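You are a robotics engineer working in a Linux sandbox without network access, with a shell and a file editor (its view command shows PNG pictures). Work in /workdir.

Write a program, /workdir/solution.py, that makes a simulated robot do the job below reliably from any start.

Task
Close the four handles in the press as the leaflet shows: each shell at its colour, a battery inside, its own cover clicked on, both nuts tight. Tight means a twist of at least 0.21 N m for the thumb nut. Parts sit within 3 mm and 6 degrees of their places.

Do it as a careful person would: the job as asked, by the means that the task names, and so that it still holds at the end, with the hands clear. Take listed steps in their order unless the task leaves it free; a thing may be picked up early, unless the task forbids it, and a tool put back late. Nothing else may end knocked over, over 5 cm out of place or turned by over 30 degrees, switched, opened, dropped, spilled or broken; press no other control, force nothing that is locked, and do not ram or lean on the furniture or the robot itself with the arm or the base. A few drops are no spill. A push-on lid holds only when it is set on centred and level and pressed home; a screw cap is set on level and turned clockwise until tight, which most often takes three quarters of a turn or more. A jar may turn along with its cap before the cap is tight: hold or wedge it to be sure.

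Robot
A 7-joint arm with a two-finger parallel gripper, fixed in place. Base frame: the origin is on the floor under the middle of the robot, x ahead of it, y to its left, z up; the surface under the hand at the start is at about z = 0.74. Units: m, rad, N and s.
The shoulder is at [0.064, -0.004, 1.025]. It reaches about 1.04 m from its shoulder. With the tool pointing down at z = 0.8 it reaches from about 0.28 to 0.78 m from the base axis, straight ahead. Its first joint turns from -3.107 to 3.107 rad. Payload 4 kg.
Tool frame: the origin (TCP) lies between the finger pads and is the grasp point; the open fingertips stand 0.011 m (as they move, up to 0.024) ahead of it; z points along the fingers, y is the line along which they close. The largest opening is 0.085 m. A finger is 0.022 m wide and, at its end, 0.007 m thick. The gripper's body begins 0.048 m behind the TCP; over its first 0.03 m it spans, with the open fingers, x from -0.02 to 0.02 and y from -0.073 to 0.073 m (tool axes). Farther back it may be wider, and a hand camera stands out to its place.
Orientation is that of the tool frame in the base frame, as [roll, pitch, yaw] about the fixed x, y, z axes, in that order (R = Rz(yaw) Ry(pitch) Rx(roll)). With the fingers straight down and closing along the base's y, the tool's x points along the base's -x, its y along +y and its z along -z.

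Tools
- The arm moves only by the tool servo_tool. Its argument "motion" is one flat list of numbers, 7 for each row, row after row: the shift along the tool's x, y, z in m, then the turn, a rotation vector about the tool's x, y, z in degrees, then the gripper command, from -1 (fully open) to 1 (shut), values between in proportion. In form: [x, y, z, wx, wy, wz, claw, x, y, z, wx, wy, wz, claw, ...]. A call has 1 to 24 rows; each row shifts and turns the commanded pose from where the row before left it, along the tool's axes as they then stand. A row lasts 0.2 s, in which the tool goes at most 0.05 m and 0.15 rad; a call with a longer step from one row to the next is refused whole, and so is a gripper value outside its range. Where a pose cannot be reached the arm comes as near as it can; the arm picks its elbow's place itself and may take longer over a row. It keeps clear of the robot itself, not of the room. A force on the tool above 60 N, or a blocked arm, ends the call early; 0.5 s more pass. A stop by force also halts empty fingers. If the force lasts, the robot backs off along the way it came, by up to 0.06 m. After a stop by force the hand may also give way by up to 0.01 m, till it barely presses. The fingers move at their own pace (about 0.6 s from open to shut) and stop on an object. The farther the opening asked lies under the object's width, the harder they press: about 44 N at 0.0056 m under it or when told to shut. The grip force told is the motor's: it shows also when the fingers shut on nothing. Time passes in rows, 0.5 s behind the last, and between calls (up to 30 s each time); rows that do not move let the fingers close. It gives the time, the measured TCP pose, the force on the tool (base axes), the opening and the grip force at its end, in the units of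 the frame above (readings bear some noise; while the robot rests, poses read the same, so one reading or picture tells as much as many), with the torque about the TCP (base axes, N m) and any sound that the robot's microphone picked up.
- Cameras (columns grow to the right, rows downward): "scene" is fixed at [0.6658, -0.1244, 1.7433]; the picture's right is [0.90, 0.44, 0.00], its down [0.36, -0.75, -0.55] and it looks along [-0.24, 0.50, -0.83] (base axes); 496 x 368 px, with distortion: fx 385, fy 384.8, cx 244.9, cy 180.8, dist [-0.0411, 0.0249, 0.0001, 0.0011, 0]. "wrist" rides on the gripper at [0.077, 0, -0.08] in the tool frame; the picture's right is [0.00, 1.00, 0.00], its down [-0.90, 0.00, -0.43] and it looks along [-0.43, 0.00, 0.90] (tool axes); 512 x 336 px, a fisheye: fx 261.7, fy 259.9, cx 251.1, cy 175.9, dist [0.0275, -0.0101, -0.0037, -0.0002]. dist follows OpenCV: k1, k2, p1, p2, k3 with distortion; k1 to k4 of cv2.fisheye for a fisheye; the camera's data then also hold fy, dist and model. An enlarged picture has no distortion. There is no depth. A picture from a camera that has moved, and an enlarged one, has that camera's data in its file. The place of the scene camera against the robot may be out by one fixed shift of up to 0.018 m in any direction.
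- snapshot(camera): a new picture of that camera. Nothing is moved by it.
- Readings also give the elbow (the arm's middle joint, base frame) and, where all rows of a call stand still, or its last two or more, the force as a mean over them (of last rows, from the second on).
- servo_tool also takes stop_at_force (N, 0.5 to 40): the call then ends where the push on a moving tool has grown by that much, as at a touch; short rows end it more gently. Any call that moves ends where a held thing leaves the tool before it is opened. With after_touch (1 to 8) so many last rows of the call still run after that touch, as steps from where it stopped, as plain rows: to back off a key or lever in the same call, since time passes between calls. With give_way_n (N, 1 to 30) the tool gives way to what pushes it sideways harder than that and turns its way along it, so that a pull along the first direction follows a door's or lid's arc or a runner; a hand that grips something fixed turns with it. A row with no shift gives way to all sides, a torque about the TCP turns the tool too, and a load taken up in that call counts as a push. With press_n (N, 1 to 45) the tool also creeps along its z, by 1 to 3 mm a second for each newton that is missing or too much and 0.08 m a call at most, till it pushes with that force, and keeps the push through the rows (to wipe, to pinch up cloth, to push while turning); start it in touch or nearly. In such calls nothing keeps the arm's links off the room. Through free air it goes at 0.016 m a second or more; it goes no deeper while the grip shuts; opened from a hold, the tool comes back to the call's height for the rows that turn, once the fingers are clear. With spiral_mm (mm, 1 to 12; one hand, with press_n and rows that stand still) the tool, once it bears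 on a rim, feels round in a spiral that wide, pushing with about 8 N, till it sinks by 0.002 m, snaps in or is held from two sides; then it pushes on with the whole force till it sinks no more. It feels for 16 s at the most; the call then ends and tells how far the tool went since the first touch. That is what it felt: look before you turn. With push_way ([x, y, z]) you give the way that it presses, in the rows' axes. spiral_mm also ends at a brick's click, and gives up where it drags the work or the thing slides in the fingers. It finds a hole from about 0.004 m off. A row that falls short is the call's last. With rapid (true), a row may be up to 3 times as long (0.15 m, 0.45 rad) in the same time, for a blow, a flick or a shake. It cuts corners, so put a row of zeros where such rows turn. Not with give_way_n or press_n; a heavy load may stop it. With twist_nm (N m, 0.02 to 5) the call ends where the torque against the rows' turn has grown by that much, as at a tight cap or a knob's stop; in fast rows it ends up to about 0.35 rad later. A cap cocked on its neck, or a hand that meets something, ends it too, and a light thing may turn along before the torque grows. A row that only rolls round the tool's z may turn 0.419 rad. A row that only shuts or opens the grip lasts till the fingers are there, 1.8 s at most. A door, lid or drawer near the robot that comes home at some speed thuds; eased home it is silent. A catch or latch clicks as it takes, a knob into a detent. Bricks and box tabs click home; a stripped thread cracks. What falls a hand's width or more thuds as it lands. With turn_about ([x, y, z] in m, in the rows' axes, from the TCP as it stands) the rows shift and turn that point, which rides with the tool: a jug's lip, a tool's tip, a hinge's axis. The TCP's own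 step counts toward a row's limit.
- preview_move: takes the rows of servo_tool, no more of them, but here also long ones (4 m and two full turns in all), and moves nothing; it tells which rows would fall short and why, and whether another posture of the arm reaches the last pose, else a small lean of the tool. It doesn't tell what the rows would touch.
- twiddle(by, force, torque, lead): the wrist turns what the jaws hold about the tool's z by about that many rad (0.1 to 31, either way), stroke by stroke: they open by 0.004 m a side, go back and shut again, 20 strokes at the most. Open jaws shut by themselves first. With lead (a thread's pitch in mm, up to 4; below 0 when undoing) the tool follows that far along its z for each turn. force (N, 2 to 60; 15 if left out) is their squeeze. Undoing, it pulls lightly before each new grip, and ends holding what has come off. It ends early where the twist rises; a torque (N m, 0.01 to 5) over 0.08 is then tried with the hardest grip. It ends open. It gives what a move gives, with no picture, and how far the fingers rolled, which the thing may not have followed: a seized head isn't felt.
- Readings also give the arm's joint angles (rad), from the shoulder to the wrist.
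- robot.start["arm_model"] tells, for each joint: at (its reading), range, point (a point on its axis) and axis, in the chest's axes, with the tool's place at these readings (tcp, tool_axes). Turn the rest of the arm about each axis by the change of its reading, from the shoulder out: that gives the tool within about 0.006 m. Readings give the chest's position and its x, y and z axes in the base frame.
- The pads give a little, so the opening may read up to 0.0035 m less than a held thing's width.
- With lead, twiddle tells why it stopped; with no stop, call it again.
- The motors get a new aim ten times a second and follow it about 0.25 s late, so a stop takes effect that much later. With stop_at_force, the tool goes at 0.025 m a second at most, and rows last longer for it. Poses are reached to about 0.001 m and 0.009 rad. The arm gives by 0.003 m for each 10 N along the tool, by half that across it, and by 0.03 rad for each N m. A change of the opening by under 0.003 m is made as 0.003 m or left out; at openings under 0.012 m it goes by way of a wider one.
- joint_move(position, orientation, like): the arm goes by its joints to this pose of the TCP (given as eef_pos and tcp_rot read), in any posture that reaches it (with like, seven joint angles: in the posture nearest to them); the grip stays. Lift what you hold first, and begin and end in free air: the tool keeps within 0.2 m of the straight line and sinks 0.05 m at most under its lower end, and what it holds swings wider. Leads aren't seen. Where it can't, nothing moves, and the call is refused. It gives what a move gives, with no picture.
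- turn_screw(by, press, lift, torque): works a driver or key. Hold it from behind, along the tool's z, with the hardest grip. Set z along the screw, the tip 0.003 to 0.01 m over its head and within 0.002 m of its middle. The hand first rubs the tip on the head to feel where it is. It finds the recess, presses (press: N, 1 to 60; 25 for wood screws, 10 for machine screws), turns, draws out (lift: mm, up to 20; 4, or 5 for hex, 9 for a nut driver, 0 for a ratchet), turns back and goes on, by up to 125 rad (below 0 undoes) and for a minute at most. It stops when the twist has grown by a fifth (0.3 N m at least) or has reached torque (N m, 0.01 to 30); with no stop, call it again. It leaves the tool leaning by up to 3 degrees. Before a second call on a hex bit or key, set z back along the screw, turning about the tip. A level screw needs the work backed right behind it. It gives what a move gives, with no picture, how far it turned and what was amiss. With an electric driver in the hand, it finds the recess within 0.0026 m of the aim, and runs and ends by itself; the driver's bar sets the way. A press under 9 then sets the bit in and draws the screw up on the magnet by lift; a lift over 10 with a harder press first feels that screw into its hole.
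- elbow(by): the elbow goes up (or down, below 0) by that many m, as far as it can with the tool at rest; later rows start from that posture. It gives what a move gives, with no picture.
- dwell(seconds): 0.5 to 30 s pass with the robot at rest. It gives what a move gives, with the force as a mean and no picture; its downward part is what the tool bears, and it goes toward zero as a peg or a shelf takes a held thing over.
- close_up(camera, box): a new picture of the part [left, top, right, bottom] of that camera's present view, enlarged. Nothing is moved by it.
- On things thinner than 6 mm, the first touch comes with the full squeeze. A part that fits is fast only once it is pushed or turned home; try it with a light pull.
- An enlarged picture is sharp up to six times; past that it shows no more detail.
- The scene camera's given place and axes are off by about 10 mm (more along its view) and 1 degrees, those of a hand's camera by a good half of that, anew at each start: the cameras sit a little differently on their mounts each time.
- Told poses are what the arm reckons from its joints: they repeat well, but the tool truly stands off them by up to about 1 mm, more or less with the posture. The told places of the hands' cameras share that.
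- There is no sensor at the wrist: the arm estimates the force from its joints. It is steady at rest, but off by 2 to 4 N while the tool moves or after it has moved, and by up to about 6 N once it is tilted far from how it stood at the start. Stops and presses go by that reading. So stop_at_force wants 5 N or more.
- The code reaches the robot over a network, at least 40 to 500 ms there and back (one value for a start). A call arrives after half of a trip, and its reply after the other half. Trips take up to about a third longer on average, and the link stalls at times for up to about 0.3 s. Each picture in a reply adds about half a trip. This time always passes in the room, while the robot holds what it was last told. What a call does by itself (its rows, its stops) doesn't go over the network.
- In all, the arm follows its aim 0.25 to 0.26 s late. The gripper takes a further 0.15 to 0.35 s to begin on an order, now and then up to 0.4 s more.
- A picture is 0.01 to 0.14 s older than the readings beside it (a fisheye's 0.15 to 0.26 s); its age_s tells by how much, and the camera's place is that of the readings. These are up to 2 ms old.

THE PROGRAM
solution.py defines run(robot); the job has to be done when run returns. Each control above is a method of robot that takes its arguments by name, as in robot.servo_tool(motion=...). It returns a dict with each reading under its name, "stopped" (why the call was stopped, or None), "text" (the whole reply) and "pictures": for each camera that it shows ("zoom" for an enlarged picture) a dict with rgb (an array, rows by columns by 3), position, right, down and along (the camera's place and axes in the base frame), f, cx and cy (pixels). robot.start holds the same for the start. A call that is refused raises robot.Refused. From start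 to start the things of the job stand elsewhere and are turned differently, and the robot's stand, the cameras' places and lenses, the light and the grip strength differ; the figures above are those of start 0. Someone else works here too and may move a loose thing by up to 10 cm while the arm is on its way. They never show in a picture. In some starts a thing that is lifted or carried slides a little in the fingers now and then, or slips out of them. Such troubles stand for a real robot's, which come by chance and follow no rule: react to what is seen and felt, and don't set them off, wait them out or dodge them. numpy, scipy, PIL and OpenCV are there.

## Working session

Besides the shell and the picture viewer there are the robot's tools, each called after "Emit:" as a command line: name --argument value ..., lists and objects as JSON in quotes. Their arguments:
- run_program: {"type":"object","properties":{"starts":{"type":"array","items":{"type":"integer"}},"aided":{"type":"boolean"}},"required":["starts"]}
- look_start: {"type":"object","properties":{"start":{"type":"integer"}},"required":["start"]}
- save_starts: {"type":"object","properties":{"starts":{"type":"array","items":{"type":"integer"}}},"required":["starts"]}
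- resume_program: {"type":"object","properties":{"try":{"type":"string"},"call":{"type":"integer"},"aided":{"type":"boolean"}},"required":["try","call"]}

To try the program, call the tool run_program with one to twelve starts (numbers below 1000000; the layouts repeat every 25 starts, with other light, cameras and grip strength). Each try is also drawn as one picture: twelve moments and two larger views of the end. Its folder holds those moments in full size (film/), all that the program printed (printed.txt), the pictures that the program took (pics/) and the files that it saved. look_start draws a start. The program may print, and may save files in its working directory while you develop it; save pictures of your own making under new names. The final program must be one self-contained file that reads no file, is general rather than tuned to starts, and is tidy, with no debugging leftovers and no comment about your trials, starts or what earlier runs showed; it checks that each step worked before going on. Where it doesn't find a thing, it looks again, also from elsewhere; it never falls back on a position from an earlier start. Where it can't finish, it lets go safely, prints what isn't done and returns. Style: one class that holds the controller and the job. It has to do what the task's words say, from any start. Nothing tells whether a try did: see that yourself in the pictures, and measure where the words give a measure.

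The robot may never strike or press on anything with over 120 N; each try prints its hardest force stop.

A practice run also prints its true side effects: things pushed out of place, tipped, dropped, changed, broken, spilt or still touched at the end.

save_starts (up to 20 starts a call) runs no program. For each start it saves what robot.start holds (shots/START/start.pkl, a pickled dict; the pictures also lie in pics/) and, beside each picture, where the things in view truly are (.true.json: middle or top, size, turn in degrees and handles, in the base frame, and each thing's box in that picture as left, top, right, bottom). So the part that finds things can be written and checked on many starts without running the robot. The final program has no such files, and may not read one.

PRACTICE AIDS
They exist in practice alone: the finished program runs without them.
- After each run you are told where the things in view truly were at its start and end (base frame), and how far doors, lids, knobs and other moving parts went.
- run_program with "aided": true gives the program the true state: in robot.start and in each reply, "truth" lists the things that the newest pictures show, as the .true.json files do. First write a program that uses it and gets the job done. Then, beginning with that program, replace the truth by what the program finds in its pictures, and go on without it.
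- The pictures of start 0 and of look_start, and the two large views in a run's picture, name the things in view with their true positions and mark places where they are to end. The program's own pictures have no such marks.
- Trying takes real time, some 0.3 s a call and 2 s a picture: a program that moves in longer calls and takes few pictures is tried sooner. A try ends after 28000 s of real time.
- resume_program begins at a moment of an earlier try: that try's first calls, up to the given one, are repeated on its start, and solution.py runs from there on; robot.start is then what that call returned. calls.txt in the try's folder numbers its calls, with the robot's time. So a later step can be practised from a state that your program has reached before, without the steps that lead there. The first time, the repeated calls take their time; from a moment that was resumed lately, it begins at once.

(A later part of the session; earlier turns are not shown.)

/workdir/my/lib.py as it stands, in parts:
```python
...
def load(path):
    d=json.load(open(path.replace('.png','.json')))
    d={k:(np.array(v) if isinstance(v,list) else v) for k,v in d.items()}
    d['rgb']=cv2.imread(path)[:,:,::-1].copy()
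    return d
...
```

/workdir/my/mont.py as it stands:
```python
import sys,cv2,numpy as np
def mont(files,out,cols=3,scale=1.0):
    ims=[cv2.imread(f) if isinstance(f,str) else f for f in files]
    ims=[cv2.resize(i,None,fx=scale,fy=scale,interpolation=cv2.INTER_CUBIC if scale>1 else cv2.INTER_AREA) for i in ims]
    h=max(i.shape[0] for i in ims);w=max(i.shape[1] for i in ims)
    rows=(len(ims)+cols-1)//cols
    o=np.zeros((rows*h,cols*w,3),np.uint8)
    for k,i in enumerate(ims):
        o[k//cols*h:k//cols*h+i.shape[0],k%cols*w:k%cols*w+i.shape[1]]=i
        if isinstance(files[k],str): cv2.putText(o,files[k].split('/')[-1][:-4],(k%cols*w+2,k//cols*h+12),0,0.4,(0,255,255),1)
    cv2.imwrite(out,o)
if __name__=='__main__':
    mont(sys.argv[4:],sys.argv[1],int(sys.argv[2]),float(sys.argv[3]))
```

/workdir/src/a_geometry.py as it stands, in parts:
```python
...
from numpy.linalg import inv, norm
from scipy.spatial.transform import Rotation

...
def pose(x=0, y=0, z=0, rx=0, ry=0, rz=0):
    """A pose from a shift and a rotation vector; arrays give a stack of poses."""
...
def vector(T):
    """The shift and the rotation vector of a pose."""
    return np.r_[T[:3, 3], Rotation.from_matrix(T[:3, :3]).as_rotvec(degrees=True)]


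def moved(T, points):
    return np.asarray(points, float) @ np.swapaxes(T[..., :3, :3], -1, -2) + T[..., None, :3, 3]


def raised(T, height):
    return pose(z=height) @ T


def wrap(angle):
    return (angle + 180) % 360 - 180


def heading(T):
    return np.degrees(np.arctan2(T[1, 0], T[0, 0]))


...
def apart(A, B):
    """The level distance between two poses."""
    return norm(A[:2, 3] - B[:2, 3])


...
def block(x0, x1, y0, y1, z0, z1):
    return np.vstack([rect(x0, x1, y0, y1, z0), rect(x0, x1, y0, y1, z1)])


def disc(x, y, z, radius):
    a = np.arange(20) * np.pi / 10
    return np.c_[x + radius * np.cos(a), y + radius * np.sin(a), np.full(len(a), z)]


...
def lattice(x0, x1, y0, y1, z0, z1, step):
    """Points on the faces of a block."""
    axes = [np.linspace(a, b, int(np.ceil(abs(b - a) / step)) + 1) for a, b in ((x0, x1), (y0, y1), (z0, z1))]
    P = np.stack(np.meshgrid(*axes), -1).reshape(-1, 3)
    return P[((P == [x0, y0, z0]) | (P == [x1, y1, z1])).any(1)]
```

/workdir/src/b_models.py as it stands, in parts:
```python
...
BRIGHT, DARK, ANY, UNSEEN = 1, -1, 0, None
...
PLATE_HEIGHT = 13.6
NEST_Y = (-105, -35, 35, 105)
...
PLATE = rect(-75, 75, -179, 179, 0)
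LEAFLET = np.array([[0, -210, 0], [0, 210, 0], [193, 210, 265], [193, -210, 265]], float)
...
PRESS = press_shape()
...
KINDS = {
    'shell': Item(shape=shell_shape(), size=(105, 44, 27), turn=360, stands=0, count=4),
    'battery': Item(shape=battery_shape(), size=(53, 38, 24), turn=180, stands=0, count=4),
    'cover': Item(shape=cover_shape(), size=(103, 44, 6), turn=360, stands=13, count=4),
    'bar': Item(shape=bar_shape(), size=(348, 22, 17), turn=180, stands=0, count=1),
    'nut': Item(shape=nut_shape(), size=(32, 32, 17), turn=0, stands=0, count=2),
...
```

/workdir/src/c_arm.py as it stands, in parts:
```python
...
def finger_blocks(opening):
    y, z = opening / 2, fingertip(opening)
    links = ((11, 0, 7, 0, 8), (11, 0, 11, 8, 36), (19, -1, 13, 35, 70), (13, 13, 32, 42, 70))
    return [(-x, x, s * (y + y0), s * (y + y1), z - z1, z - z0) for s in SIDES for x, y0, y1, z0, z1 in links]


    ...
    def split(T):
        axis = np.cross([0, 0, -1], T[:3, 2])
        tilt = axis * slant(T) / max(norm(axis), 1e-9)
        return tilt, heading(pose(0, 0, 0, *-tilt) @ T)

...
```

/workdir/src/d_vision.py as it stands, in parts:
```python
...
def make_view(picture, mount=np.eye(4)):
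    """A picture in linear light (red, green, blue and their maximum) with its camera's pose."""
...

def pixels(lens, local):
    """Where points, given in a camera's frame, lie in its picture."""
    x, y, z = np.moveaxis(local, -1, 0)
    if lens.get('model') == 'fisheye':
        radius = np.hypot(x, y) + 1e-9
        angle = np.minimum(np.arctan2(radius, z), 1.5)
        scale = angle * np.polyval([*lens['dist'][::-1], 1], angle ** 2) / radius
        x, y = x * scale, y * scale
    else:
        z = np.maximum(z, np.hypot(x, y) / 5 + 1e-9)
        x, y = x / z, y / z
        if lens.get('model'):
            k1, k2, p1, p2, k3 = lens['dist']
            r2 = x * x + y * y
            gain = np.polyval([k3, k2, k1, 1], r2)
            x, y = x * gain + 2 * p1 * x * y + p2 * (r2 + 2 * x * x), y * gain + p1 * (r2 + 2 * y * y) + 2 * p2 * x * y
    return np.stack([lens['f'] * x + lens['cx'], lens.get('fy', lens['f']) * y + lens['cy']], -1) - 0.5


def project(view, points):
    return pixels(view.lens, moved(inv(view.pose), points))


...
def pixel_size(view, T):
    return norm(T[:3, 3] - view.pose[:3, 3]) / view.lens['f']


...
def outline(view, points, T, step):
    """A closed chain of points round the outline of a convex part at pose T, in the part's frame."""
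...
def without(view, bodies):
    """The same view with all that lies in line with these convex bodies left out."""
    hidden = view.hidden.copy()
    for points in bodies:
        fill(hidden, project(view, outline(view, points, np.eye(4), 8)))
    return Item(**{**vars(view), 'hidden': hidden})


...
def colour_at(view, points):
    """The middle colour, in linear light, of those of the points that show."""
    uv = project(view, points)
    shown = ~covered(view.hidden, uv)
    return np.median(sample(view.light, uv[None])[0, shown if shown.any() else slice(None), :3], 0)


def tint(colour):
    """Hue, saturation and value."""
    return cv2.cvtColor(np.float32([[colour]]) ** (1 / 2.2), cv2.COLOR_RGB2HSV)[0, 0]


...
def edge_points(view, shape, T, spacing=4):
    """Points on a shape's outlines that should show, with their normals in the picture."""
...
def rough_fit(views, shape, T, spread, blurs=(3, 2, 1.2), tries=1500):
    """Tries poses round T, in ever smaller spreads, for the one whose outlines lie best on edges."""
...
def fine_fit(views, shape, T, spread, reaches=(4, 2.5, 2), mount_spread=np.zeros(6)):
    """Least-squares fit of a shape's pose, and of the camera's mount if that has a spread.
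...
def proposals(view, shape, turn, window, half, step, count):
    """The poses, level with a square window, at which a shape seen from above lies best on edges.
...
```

View /workdir/my/m.png

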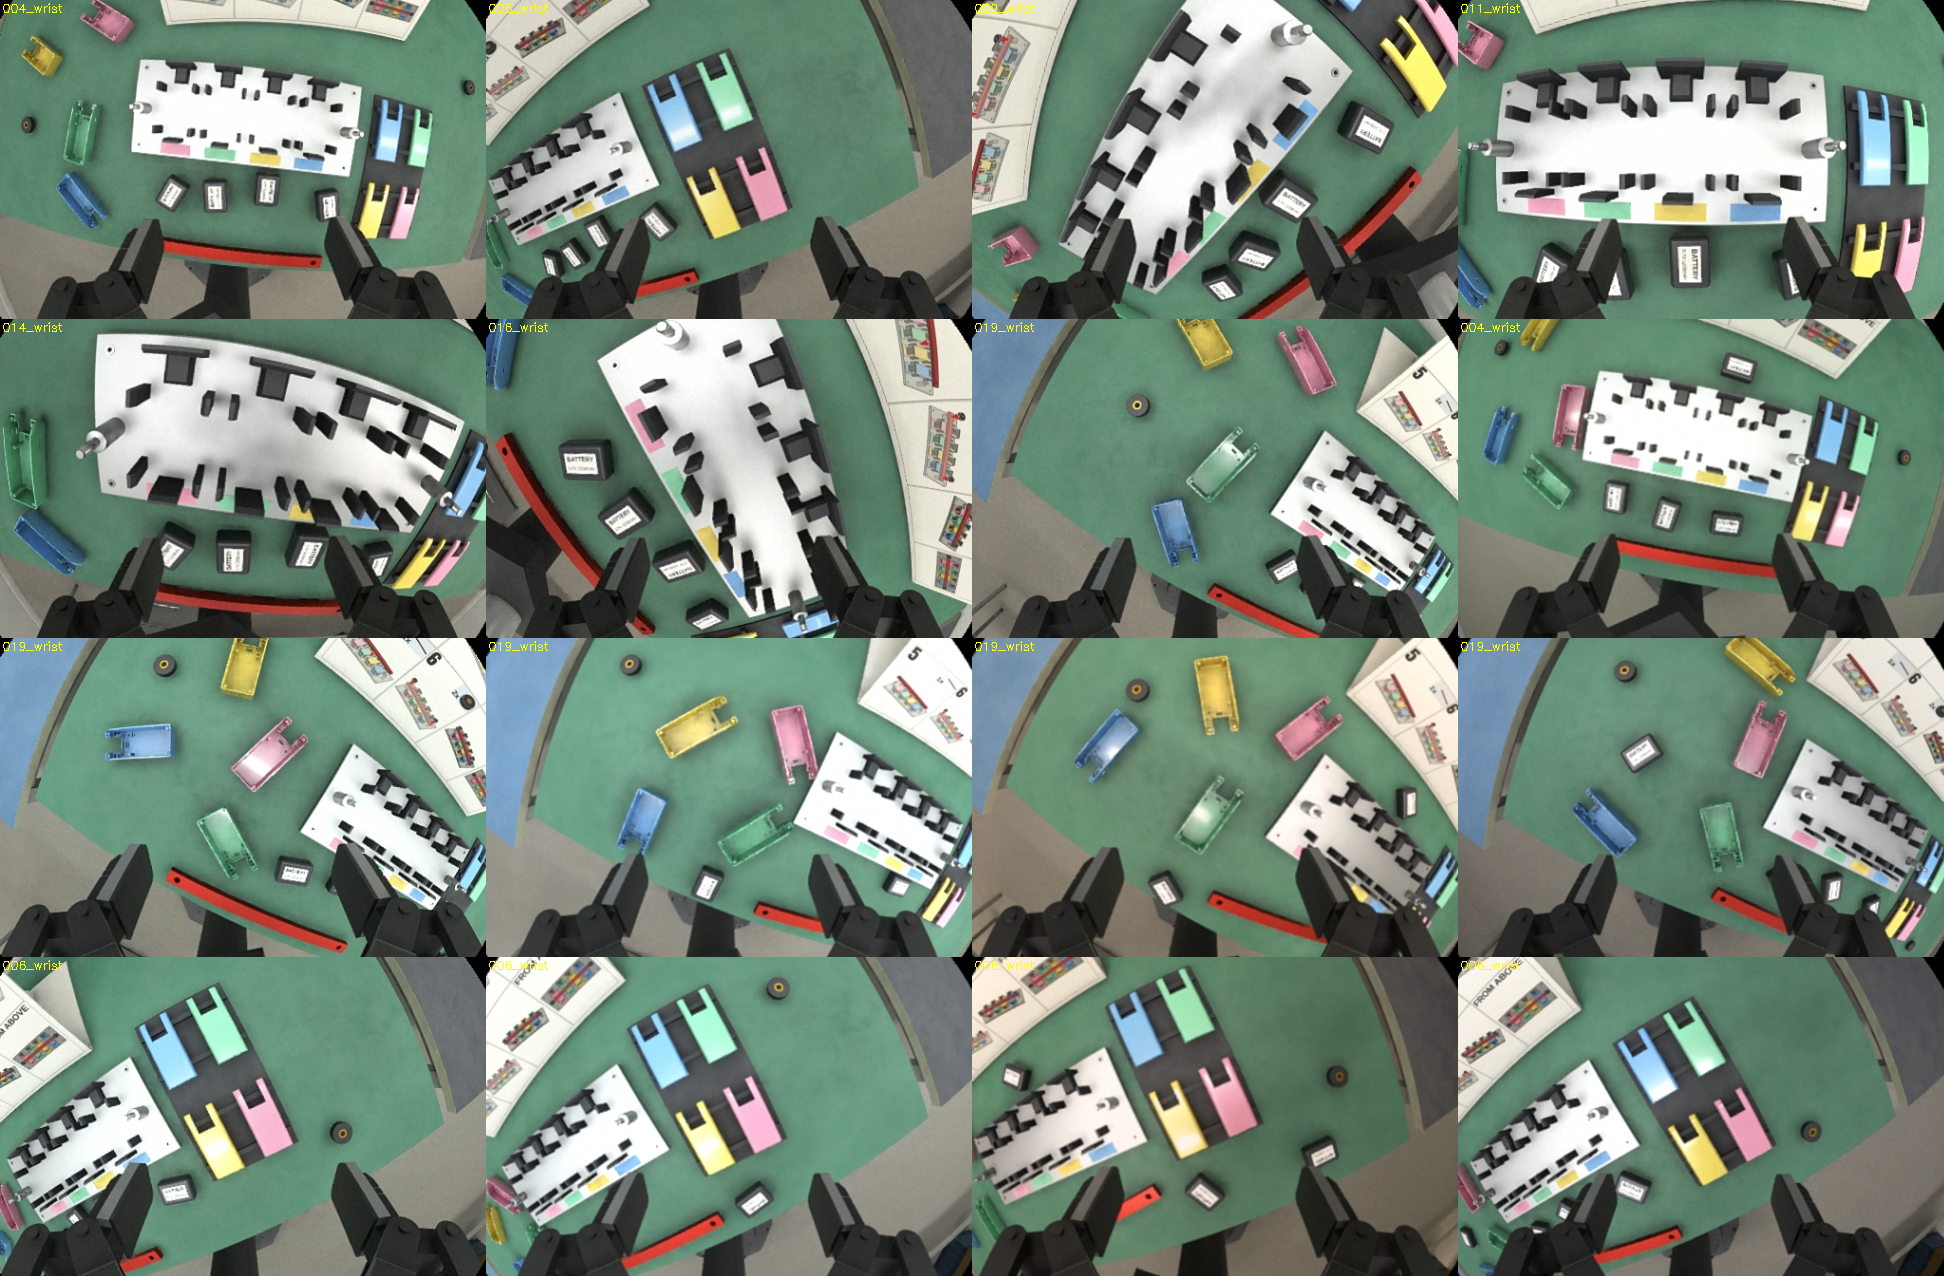

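```bash
cd /workdir; sed -i 's/^from scipy.spatial/from scipy.optimize import least_squares\nfrom scipy.spatial/' src/a_geometry.py
cat > src/e_finding.py <<'E'
# ---------------------------------------------------------------- finding things

def level(T):
    return pose(*T[:3, 3], rz=heading(T))


def refit_press(view, T, spread):
    """The press's pose in one picture, from a guess that may be some way off."""
    T = rough_fit([view], PRESS, T, np.array([spread, spread, 1.5 * spread, 0, 0, spread / 4]), tries=400)
    return fine_fit([view], PRESS, T, [5, 5, 10, 1, 1, 2])


def find_press(view, window, half):
    """The press's pose if it shows in this window of a picture."""
    for _, T in proposals(view, [(PLATE, BRIGHT)], 180, window, half, 7, 5):
        fit = max((refit_press(view, T @ pose(rz=turn), 12) for turn in (0, 180)), key=lambda fit: fit.share)
        if fit.share > 0.82 and fit.shown > 0.3:
            return level(fit.pose)
    return None


def calibrate(views, press):
    """The wrist camera's true seat and the press's pose, from views of the press in several postures."""
    fits = [(view, refit_press(view, press, 16)) for view in views]
    fits = [(view, inv(view.pose) @ fit.pose) for view, fit in fits if fit.share > 0.7]
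    if len(fits) < 4:
        return None

    def misfit(v):
        truly = moved(press @ pose(*v[:3], rz=v[3]), PLATE)
        return np.r_[np.ravel([moved(view.told @ pose(*v[4:]) @ seen, PLATE) - truly for view, seen in fits]), v[4:] / 20]

    v = least_squares(misfit, np.zeros(10), loss='soft_l1').x
    views = [remounted(view, pose(*v[4:])) for view, _ in fits]
    fit = fine_fit(views, PRESS, press @ pose(*v[:3], rz=v[3]), [5, 5, 5, 0, 0, 2], mount_spread=[5, 5, 5, 1, 1, 1])
    return Item(press=fit.pose, mount=pose(*v[4:]) @ fit.mount) if fit.share > 0.75 else None


def find_leaflet(views, press):
    """The pose of the leaflet, which stands behind the press, and whether it was made out."""
    shape, guess = [(LEAFLET, BRIGHT)], press @ pose(170, 0, -PLATE_HEIGHT)
    views = [without(view, [moved(press, block(-75, 75, -179, 179, -PLATE_HEIGHT, 36))]) for view in views]
    T = rough_fit(views, shape, guess, np.array([70, 130, 0, 0, 0, 22]), blurs=(8, 4, 2), tries=2500)
    fit = fine_fit(views, shape, T, [10, 10, 0, 0, 0, 3])
    return fit.pose if fit.share > 0.5 else None


def hue_gap(a, b):
    return abs(wrap(a - b))


def patch(view, T, x0, x1, y0, y1, z):
    """Hue, saturation and value of a level rectangle on a thing."""
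    return tint(colour_at(view, moved(T, lattice(x0, x1, y0, y1, z, z, min(x1 - x0, y1 - y0) / 3))))


def colour_of(view, kind, T, label_hues):
    """The nest that a thing's colour belongs to, -1 for a kind with one look, None if the colours are amiss."""
    if kind in ('shell', 'cover'):
        hue, saturation, value = patch(view, T, -45, 15, -20, 20, KINDS[kind].size[2])
        nest = int(np.argmin(hue_gap(hue, label_hues)))
        if kind == 'cover' and value < 1.25 * max(patch(view, T, 28, 44, -7, 7, 6)[2], 0.25):
            return None
        return nest if saturation > 0.15 and hue_gap(hue, label_hues[nest]) < 28 else None
    if kind == 'battery':
        _, saturation, value = patch(view, T, -17, 17, -9, 9, 24)
        rim = [patch(view, T, -18, 18, y - 1, y + 1, 24)[2] for y in (-13.5, 13.5)]
        good = saturation < 0.25 and max(rim) < 0.85 * value and min(rim) < 0.7 * value
    elif kind == 'bar':
        hue, saturation, _ = patch(view, T, -140, 140, -7, 7, 17)
        good = hue_gap(hue, 3) < 15 and saturation > 0.45
    else:
        ring, top = (tint(colour_at(view, moved(T, disc(0, 0, 17, radius)))) for radius in (5, 11))
        good = hue_gap(ring[0], 42) < 25 and ring[1] > 0.15 and top[1] < 0.3 and top[2] < ring[2] * 1.1
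    return -1 if good else None


def find_things(view, kind, window, half, label_hues):
    """The things of one kind that lie in a square window of the table."""
    spec, found = KINDS[kind], []
    step = max(pixel_size(view, window), 2.5 if kind == 'bar' else 1.2)
    window = raised(window, spec.stands)
    for score, T in proposals(view, spec.shape, spec.turn, window, half, step, spec.count + 4):
        if score < 0.25:
            break
        turning = 0 if kind == 'nut' else 1 if kind == 'bar' else 3
        fits = []
        for turn in (0, 180) if spec.turn == 360 else (0,):
            start = rough_fit([view], spec.shape, T @ pose(rz=turn), np.array([8 if turn else 3, 2, 0, 0, 0, turning]),
                              blurs=(1.2, 0.8), tries=200)
            fits.append(fine_fit([view], spec.shape, start, [3, 3, 0.5, 0, 0, turning], reaches=(2.5, 2)))
        fit = max(fits, key=lambda fit: fit.share)
        found.append(Item(kind=kind, pose=fit.pose, colour=colour_of(view, kind, fit.pose, label_hues), share=fit.share,
                          shown=fit.shown, blur=pixel_size(view, fit.pose), score=score, other=min(f.share for f in fits)))
    return found


E
python3 - <<'E'
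p='/workdir/src/d_vision.py';s=open(p).read()
s=s.replace('''def pixels(lens''','''def remounted(view, mount):
    return Item(**{**vars(view), 'pose': view.told @ mount})


def pixels(lens''');open(p,'w').write(s)
E
cat > my/dev.py <<'E'
import sys,time,pickle,json,glob,re
sys.dont_write_bytecode=True
for f in sorted(glob.glob('/workdir/src/*.py')): exec(compile(open(f).read(),f,'exec'))
np.set_printoptions(precision=2,suppress=True,linewidth=190)
def truth(s):
    th={}
    for c in('scene','wrist'):
        for t in json.load(open(f'/workdir/shots/{s%25}/pics/000_{c}.true.json'))['things']: th[(t['name'],tuple(t['centre']))]=t
    o=[]
    for t in th.values():
        k=[k for k in KINDS if k in t['name'].replace('cover rest','')]
        if k: o.append(Item(kind=k[0],name=t['name'],pose=pose(*np.array(t['centre'][:2])*1e3,t['foot_top_z'][0]*1e3,rz=t['yaw'])))
    return o
def fingers(v,tool,w):
    grow=np.array([-1,1,0,0,0,1]);return without(v,[moved(tool,block(*b+grow)) for b in finger_blocks(w)])
def draw(v,items,scale=2):
    im=cv2.resize(np.ascontiguousarray(v.lens['rgb'][:,:,::-1]),None,fx=scale,fy=scale,interpolation=cv2.INTER_CUBIC)
    h=cv2.resize(v.hidden,None,fx=scale,fy=scale,interpolation=cv2.INTER_NEAREST);im[h>0]=im[h>0]*0.7+np.array([60,0,0])
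    for shape,T in items:
        for P,c in shape:
            uv=(project(v,moved(T,outline(v,P,T,3)))+0.5)*scale-0.5
            cv2.polylines(im,[np.int32(uv*16)],True,(0,0,255),1,cv2.LINE_AA,4)
    return im
from mont import mont
E
cat > my/t3.py <<'E'
from dev import *
ims=[]
for d in sys.argv[1:]:
    s=int(d.split('start')[1]);S=pickle.load(open(d+'/survey.pkl','rb'));L=S['log'];t0=time.time()
    V=[make_view(e['pic']) for e in L]
    A=np.vstack([np.c_[np.eye(3),e['tool'][:3,:3]] for e in L]);b=np.concatenate([v.told[:3,3]-1000*np.array(e['state']['eef_pos']) for v,e in zip(V,L)])
    x=np.linalg.lstsq(A,b,rcond=None)[0];print(s,'bias',S['bias'],x,abs(A@x-b).max())
    V=[fingers(v,e['tool'],85) for v,e in zip(V,L)]
    P=find_press(V[0],S['press'],300);P[2,3]=753.6
    C=calibrate(V,P);print('  ',vector(C.press),vector(C.mount),round(time.time()-t0,1))
    V=[fingers(make_view(e['pic'],C.mount),e['tool'],85) for e in L]
    for v in V:
        f=fine_fit([v],PRESS,C.press,[3,3,3,0,0,1]);print('     ',vector(inv(C.press)@f.pose)[[0,1,2,5]],round(f.share,2),round(f.shown,2))
    hues=np.array([patch(V[0],C.press,-70,-58,y-20,y+20,0)[0] for y in NEST_Y]);print('   hues',hues)
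    t0=time.time();Lf=find_leaflet(V,C.press);print('   leaflet',None if Lf is None else vector(inv(C.press)@Lf),round(time.time()-t0,1))
    ims+=[draw(V[i],[(PRESS,C.press),([(LEAFLET,1)],Lf)],1.25) for i in(0,1,-1)]
    pickle.dump((C.press,C.mount,Lf,hues),open(d+'/cal.pkl','wb'))
mont(ims[:12],'my/m.png',3)
E
python3 my/t3.py runs/009_start{0,1,3,4,10}
```

```text
0 bias [-0.9   0.61 -0.2 ] [ -1.04   0.5   -0.11  77.03   0.   -79.79] 0.3329337300670261
   [447.61 477.91 752.87   0.     0.    45.02] [-3.4  -2.33 -6.12  0.31  0.18  0.48] 1.4
      [ 0.11  0.23 -0.11  0.  ] 0.94 0.89
      [ 0.    0.37 -0.38  0.06] 0.94 0.74
      [ 0.01 -0.02 -0.1  -0.03] 0.99 0.7
      [-0.02  0.13  0.05 -0.02] 1.0 0.82
      [-0.03 -0.16 -0.05 -0.  ] 0.98 0.78
      [ 0.    0.01  0.   -0.  ] 1.0 0.65
      [-0.    0.23  0.72  0.04] 0.98 0.59
   hues [208.38  50.29 143.66 341.41]
   leaflet [166.97 -67.72 -13.6    0.     0.     6.83] 0.3
1 bias [ 0.36 -1.16 -0.25] [  0.02  -0.83   0.17  76.88   0.34 -79.44] 0.3250959709352301
   [447.85 404.58 753.22   0.     0.    45.  ] [-2.    6.58  6.33  0.61  0.05  0.17] 1.7
      [ 0.02  0.1  -0.64  0.03] 0.95 0.88
      [ 0.22  0.84 -1.05  0.07] 0.98 0.55
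      [-0.11 -0.19 -0.42 -0.04] 0.98 0.65
      [ 0.04  0.8  -0.52  0.05] 1.0 0.78
      [ 0.01 -0.02  0.04 -0.04] 0.99 0.79
      [ 0.09 -0.14  0.43 -0.02] 0.99 0.65
      [ 0.16 -0.63 -0.04  0.02] 0.97 0.48
   hues [207.92  53.81 149.02 338.06]
   leaflet [144.1   81.77 -13.6    0.     0.    -4.97] 0.4
3 bias [0.5  1.07 0.  ] [  0.32   1.02  -0.24  76.74  -0.18 -79.92] 0.47235687383307834
   [519.64 407.74 753.21   0.     0.    45.07] [ 0.28 -2.45 -6.41 -0.17 -1.   -0.01] 1.6
      [-0.    0.14  0.6   0.01] 0.95 0.88
      [-0.06  0.46 -0.33  0.06] 0.95 0.7
      [ 0.03 -0.14 -0.23 -0.04] 0.99 0.63
      [ 0.02  0.18 -0.05  0.01] 1.0 0.81
      [-0.08 -0.06 -0.09 -0.01] 0.98 0.8
      [ 0.11  0.01  0.28 -0.01] 0.99 0.69
      [-0.05  0.57  0.96  0.01] 0.94 0.76
   hues [203.16  59.74 160.72 308.48]
   leaflet [164.58 -37.98 -13.6    0.     0.     6.83] 0.3
4 bias [-0.    0.82 -0.4 ] [  0.     1.18  -0.02  76.83  -0.07 -79.79] 0.34667605339643615
   [414.5  442.73 753.89   0.     0.    44.7 ] [ 0.54  2.73  1.96 -0.06 -0.01  0.22] 1.7
      [-0.07 -0.1  -0.83  0.  ] 0.94 0.89
      [ 0.33  0.45 -0.46  0.06] 0.94 0.73
      [-0.21  0.07 -0.25 -0.  ] 0.97 0.66
      [ 0.02  0.45 -0.03  0.03] 0.98 0.79
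      [ 0.16 -0.11 -0.01 -0.01] 0.97 0.77
      [-0.23 -0.37 -0.21 -0.09] 0.95 0.66
      [ 0.2  -0.09 -0.31 -0.09] 0.96 0.45
   hues [208.42  46.09 134.97 349.05]
   leaflet [183.59 -13.29 -13.6    0.     0.     0.1 ] 0.3
10 bias [ 1.16  1.3  -0.25] [  0.96   0.9   -0.31  76.96  -0.1  -79.91] 0.44527647809288595
   [521.44 408.12 753.78   0.     0.    44.94] [  0.6   -3.1  -12.18   0.27   0.36  -0.02] 1.6
      [0.14 0.22 0.1  0.01] 0.94 0.89
      [-0.15 -0.03 -0.39  0.08] 0.94 0.73
      [ 0.01 -0.76  0.33  0.01] 0.99 0.66
      [-0.    0.02 -0.03 -0.  ] 1.0 0.82
      [-0.07  0.31  0.02  0.02] 0.98 0.79
      [ 0.2  -0.17  0.38 -0.01] 0.98 0.67
      [-0.2   0.43  0.76  0.05] 0.94 0.74
   hues [209.38  49.76 145.79 339.58]
   leaflet [163.54  11.02 -13.6    0.     0.    -1.17] 0.3
```

View /workdir/my/m.png

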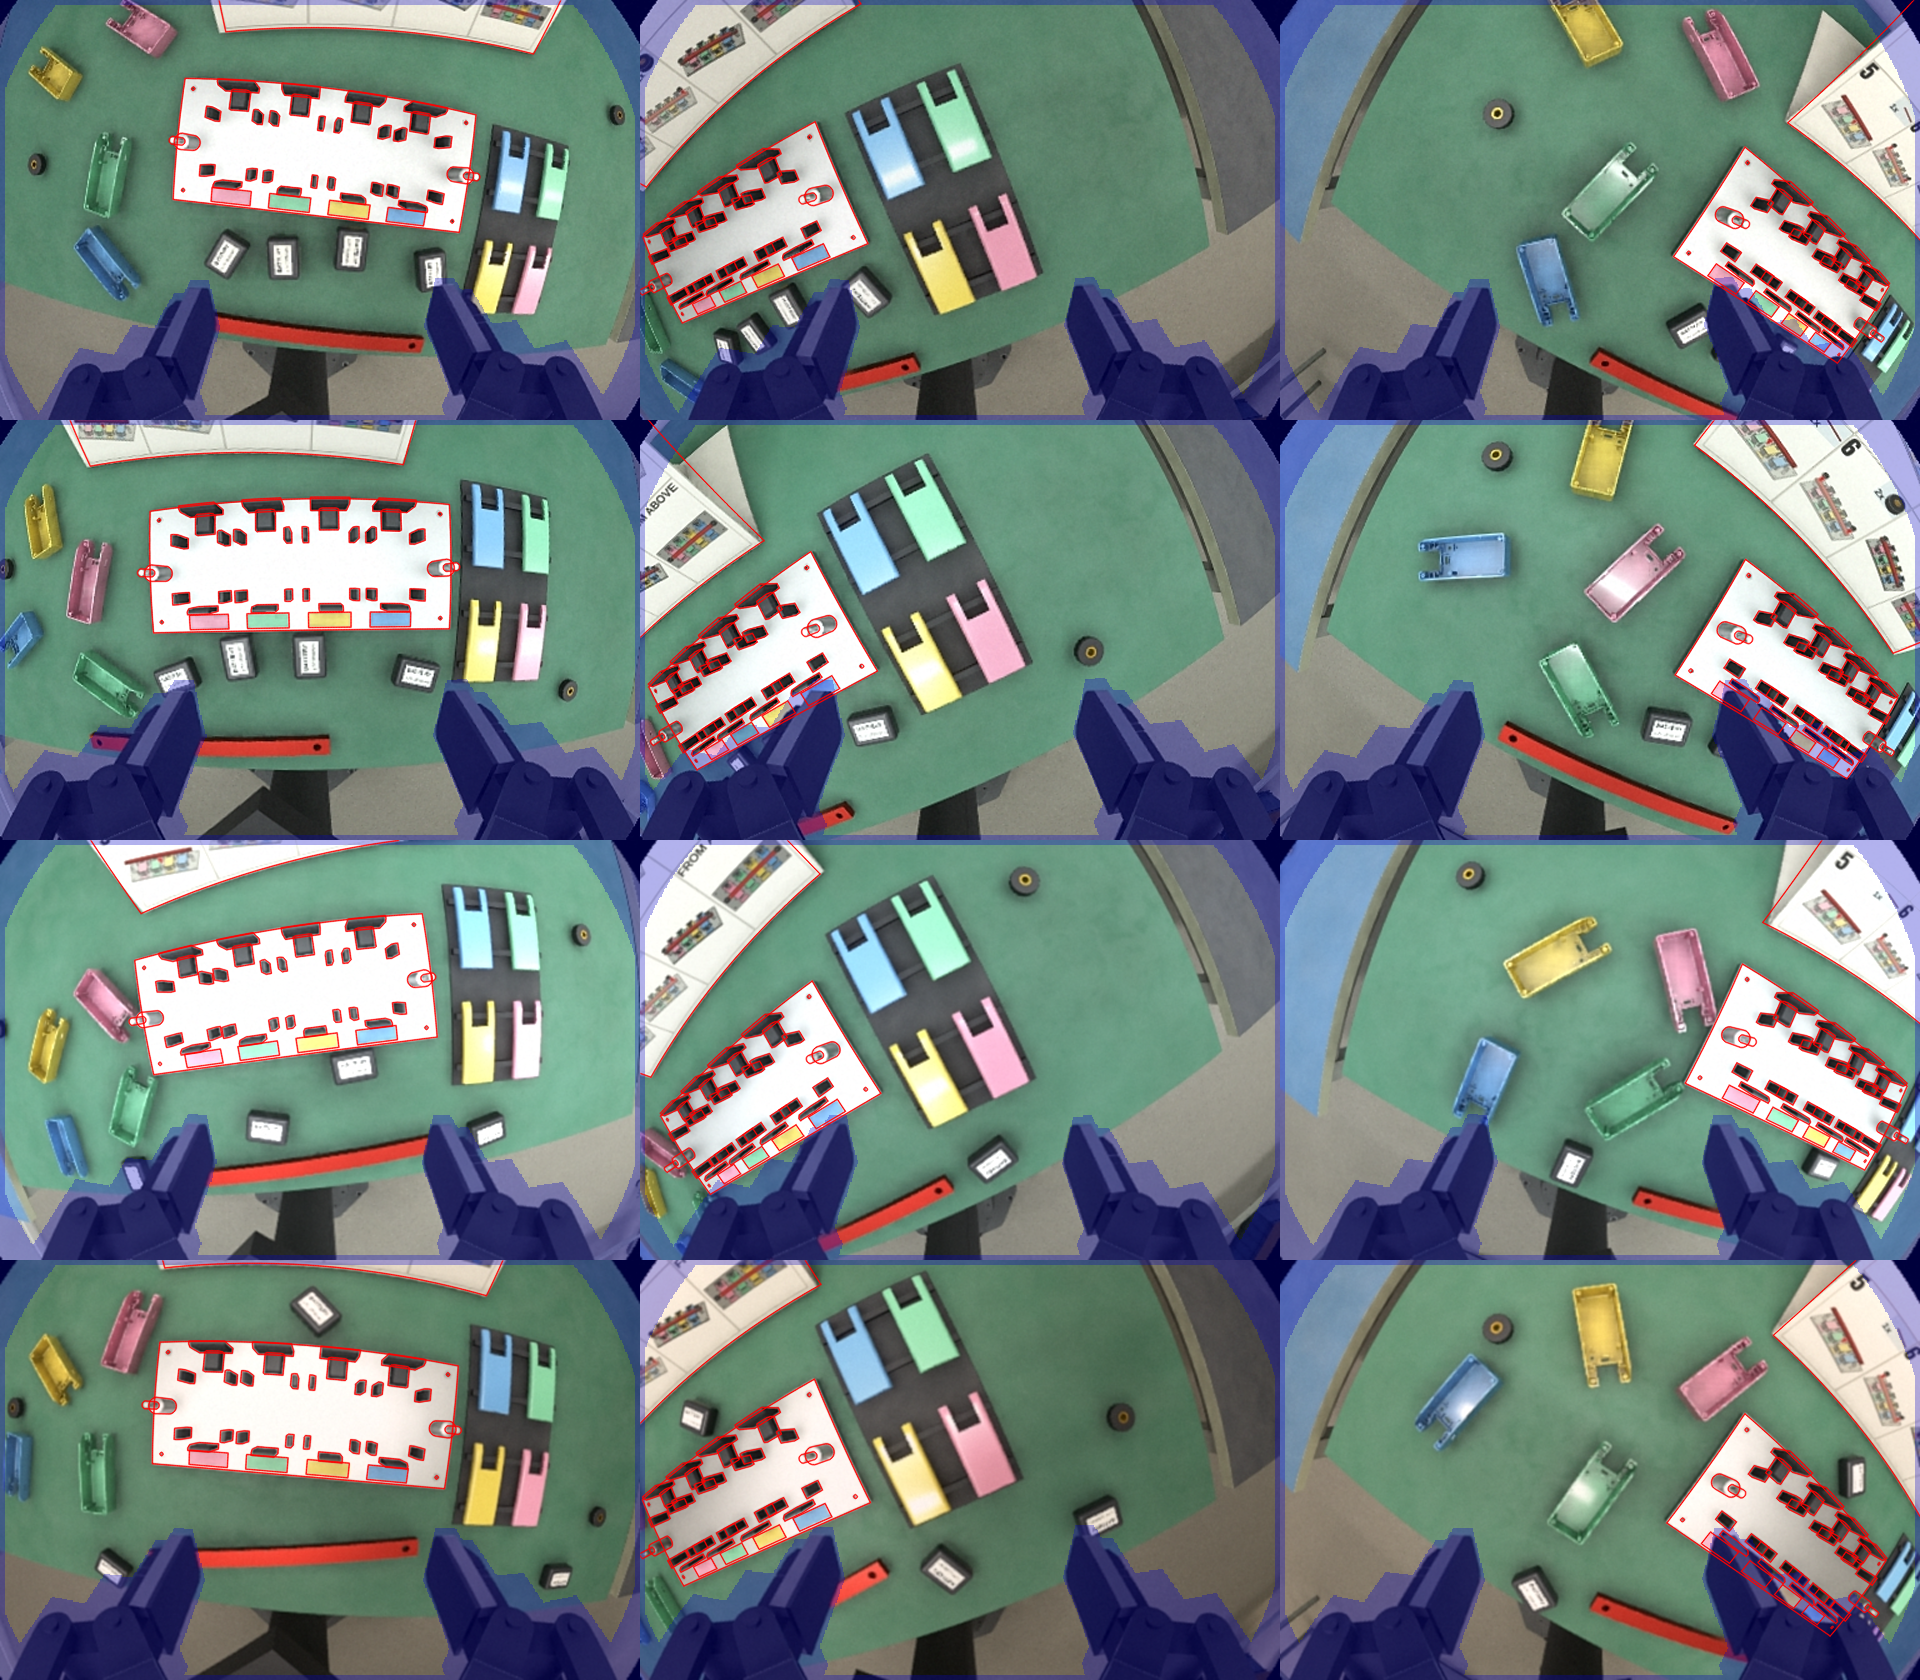

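```bash
cd /workdir; cat > my/t4.py <<'E'
from dev import *
rows=[]
for d in sys.argv[2:]:
    s=int(d.split('start')[1]);S=pickle.load(open(d+'/survey.pkl','rb'));L=S['log'];t0=time.time()
    P,M,Lf,hues=pickle.load(open(d+'/cal.pkl','rb'));hues=np.array([208,50,146,338]);TR=truth(s)
    for e in L:
        v=fingers(make_view(e['pic'],M),e['tool'],85)
        v=without(v,[moved(Lf,LEAFLET),moved(P,PLATE)])
        c=v.pose[:3,3]+v.pose[:3,2]*(740-v.pose[2,3])/v.pose[2,2];W=pose(c[0],c[1],P[2,3]-PLATE_HEIGHT);half=min(1.1*(v.pose[2,3]-740),350)
        for kind in sys.argv[1].split(','):
            t0=time.time();F=find_things(v,kind,W,half,hues);dt=time.time()-t0
            hit=set()
            for f in F:
                t=min((t for t in TR if t.kind==kind),key=lambda t:apart(t.pose,f.pose));er=vector(inv(t.pose)@f.pose);tn=KINDS[kind].turn
                er[5]=(er[5]+tn/2)%tn-tn/2 if tn else 0
                ok=apart(t.pose,f.pose)<5 and abs(er[5])<5
                if ok: hit.add(id(t))
                if ok or f.colour is not None: print('OK ' if ok else 'BAD',kind,s,e['tag'],t.name[:6],f.colour,'score %.2f share %.2f other %.2f shown %.2f blur %.2f'%(f.score,f.share,f.other,f.shown,f.blur),er[[0,1,2,5]],'%.1f'%dt)
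            for t in TR:
                if t.kind==kind and id(t) not in hit and abs(t.pose[:2,3]-c[:2]).max()<half-30:
                    sh=edge_points(v,KINDS[kind].shape,t.pose).shown
                    if sh>0.6: print('MISS',kind,s,e['tag'],t.name,'shown %.2f'%sh,'blur %.2f'%pixel_size(v,t.pose),'obl %.0f'%np.degrees(np.arctan2(apart(t.pose,v.pose),v.pose[2,3]-755)))
E
python3 my/t4.py shell runs/009_start{0,1,3,4,10} > my/o.txt; sort my/o.txt | awk '/^BAD/{if($10>0.55)print;next}{print}'
```

```text
BAD shell 0 left pink h 3 score 0.25 share 0.55 other 0.51 shown 1.00 blur 1.56 [-20.33   1.52  -0.78   0.09] 2.5
BAD shell 0 over green  2 score 0.26 share 0.56 other 0.37 shown 1.00 blur 1.80 [ 21.81   1.09  -0.71 178.66] 1.8
BAD shell 0 over green  2 score 0.27 share 0.62 other 0.56 shown 1.00 blur 1.82 [-17.31   0.26  -0.74   2.01] 1.8
BAD shell 1 left blue h 2 score 0.26 share 0.42 other 0.35 shown 1.00 blur 1.48 [ 22.47   2.65  -0.4  178.26] 2.9
BAD shell 1 left pink h 3 score 0.29 share 0.50 other 0.44 shown 1.00 blur 1.35 [   9.49   -1.73   -0.42 -179.76] 2.9
BAD shell 10 c3 pink h 1 score 0.35 share 0.43 other 0.33 shown 1.00 blur 1.10 [-18.38  -0.83   0.16   0.93] 1.2
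BAD shell 10 c3 pink h 3 score 0.25 share 0.51 other 0.49 shown 0.83 blur 1.09 [22.93 -1.18  0.19 -1.23] 1.2
BAD shell 10 c4 green  2 score 0.28 share 0.63 other 0.51 shown 0.65 blur 1.10 [-23.89   2.97   0.14  -0.52] 1.2
BAD shell 3 c3 pink h 3 score 0.27 share 0.54 other 0.47 shown 1.00 blur 1.09 [ -13.48    0.18   -0.39 -178.47] 1.5
BAD shell 3 c3 pink h 3 score 0.30 share 0.54 other 0.48 shown 1.00 blur 1.06 [ 5.99  0.34 -0.39 -0.3 ] 1.5
BAD shell 3 c4 green  2 score 0.40 share 0.62 other 0.54 shown 1.00 blur 1.10 [   5.31    0.62   -0.52 -179.73] 1.7
MISS shell 0 over blue handle shell shown 1.00 blur 1.91 obl 40
MISS shell 3 c3 pink handle shell shown 1.00 blur 1.07 obl 45
MISS shell 3 c4 green handle shell shown 0.94 blur 1.11 obl 42
MISS shell 4 over pink handle shell shown 1.00 blur 1.76 obl 35
OK  shell 0 c3 green  2 score 0.41 share 0.89 other 0.46 shown 0.93 blur 1.22 [-0.03 -0.08 -0.78  0.64] 1.3
OK  shell 0 left blue h 0 score 0.34 share 0.85 other 0.64 shown 1.00 blur 1.48 [-0.24 -1.57 -0.82 -0.54] 2.5
OK  shell 0 left green  2 score 0.40 share 0.88 other 0.81 shown 1.00 blur 1.39 [-0.43  0.95 -0.72  0.42] 2.5
OK  shell 0 left pink h 3 score 0.33 share 0.92 other 0.58 shown 1.00 blur 1.57 [ 1.44  1.34 -0.75 -0.07] 2.5
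OK  shell 0 left yellow 1 score 0.26 share 0.94 other 0.61 shown 0.58 blur 1.51 [ 0.43  1.1  -0.77 -0.52] 2.5
OK  shell 0 over green  2 score 0.34 share 0.90 other 0.59 shown 1.00 blur 1.81 [-0.35  0.68 -0.77  0.93] 1.8
OK  shell 1 left blue h 0 score 0.36 share 0.88 other 0.65 shown 1.00 blur 1.45 [ 0.48  2.56 -0.48 -0.31] 2.9
OK  shell 1 left green  2 score 0.35 share 0.87 other 0.70 shown 1.00 blur 1.41 [ 2.89 -0.98 -0.4  -0.4 ] 2.9
OK  shell 1 left pink h 3 score 0.38 share 0.92 other 0.76 shown 1.00 blur 1.35 [-1.59 -2.02 -0.32  0.38] 2.9
OK  shell 1 left yellow 1 score 0.31 share 0.93 other 0.64 shown 0.67 blur 1.45 [-2.17 -0.31 -0.47  0.15] 2.9
OK  shell 1 over green  2 score 0.30 share 0.86 other 0.60 shown 1.00 blur 1.85 [ 2.3  -1.34 -0.45 -0.62] 2.2
OK  shell 1 over pink h 3 score 0.33 share 0.91 other 0.64 shown 1.00 blur 1.83 [-2.1  -2.1  -0.42  0.85] 2.2
OK  shell 10 c3 green  2 score 0.36 share 0.79 other 0.60 shown 0.72 blur 1.26 [-1.89  2.89  0.17 -0.33] 1.2
OK  shell 10 c3 pink h 3 score 0.41 share 0.90 other 0.51 shown 1.00 blur 1.09 [ 2.66 -0.76  0.03  0.36] 1.2
OK  shell 10 c4 green  2 score 0.36 share 0.79 other 0.54 shown 0.94 blur 1.11 [-1.66  2.73  0.07 -0.72] 1.2
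OK  shell 10 left blue h 0 score 0.27 share 0.83 other 0.63 shown 0.97 blur 1.53 [ 1.39 -1.94  0.26  0.85] 2.5
OK  shell 10 left green  2 score 0.33 share 0.89 other 0.63 shown 1.00 blur 1.47 [-1.39  1.51  0.07 -0.25] 2.5
OK  shell 10 left pink h 3 score 0.33 share 0.81 other 0.63 shown 1.00 blur 1.45 [ 2.75 -0.58  0.15 -0.16] 2.5
OK  shell 10 left yellow 1 score 0.28 share 0.87 other 0.67 shown 0.79 blur 1.55 [-0.41  2.49  0.2  -0.02] 2.5
OK  shell 10 over green  2 score 0.28 share 0.81 other 0.52 shown 1.00 blur 1.81 [-2.02  1.6   0.17 -1.04] 2.0
OK  shell 10 over pink h 3 score 0.26 share 0.79 other 0.63 shown 1.00 blur 1.81 [ 2.78 -0.59  0.18  0.42] 2.0
OK  shell 3 c3 green  2 score 0.35 share 0.91 other 0.60 shown 0.85 blur 1.25 [ 1.6   0.53 -0.47  0.89] 1.5
OK  shell 3 left blue h 0 score 0.31 share 0.79 other 0.52 shown 0.84 blur 1.51 [ 0.14 -0.9  -0.42 -0.26] 2.6
OK  shell 3 left green  2 score 0.38 share 0.80 other 0.52 shown 1.00 blur 1.44 [ 0.86  1.36 -0.34  0.65] 2.6
OK  shell 3 left pink h 3 score 0.31 share 0.90 other 0.70 shown 1.00 blur 1.42 [-0.39 -0.21 -0.46  0.45] 2.6
OK  shell 3 left yellow 1 score 0.37 share 0.89 other 0.75 shown 1.00 blur 1.40 [ 0.26  1.14 -0.41  0.11] 2.6
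OK  shell 3 over green  2 score 0.29 share 0.81 other 0.57 shown 1.00 blur 1.84 [ 0.99  0.33 -0.38  0.46] 2.0
OK  shell 3 over pink h 3 score 0.26 share 0.69 other 0.46 shown 1.00 blur 1.82 [-0.59  0.04 -0.39  0.54] 2.0
OK  shell 4 c3 green  2 score 0.28 share 0.58 other 0.50 shown 1.00 blur 1.26 [-2.41 -0.46  0.15  1.51] 1.4
OK  shell 4 left blue h 0 score 0.26 share 0.79 other 0.51 shown 1.00 blur 1.46 [-3.81 -1.33  0.33  0.21] 2.7
OK  shell 4 left green  2 score 0.40 share 0.79 other 0.53 shown 1.00 blur 1.38 [ 3.8   0.56  0.26 -0.56] 2.7
OK  shell 4 left pink h 3 score 0.32 share 0.81 other 0.60 shown 1.00 blur 1.46 [ 3.8  -0.35  0.26 -0.81] 2.7
OK  shell 4 left yellow 1 score 0.34 share 0.90 other 0.45 shown 1.00 blur 1.39 [-2.18  2.83  0.36 -0.41] 2.7
OK  shell 4 over green  2 score 0.30 share 0.80 other 0.49 shown 1.00 blur 1.84 [ 3.19 -0.28  0.28  0.34] 2.1
```

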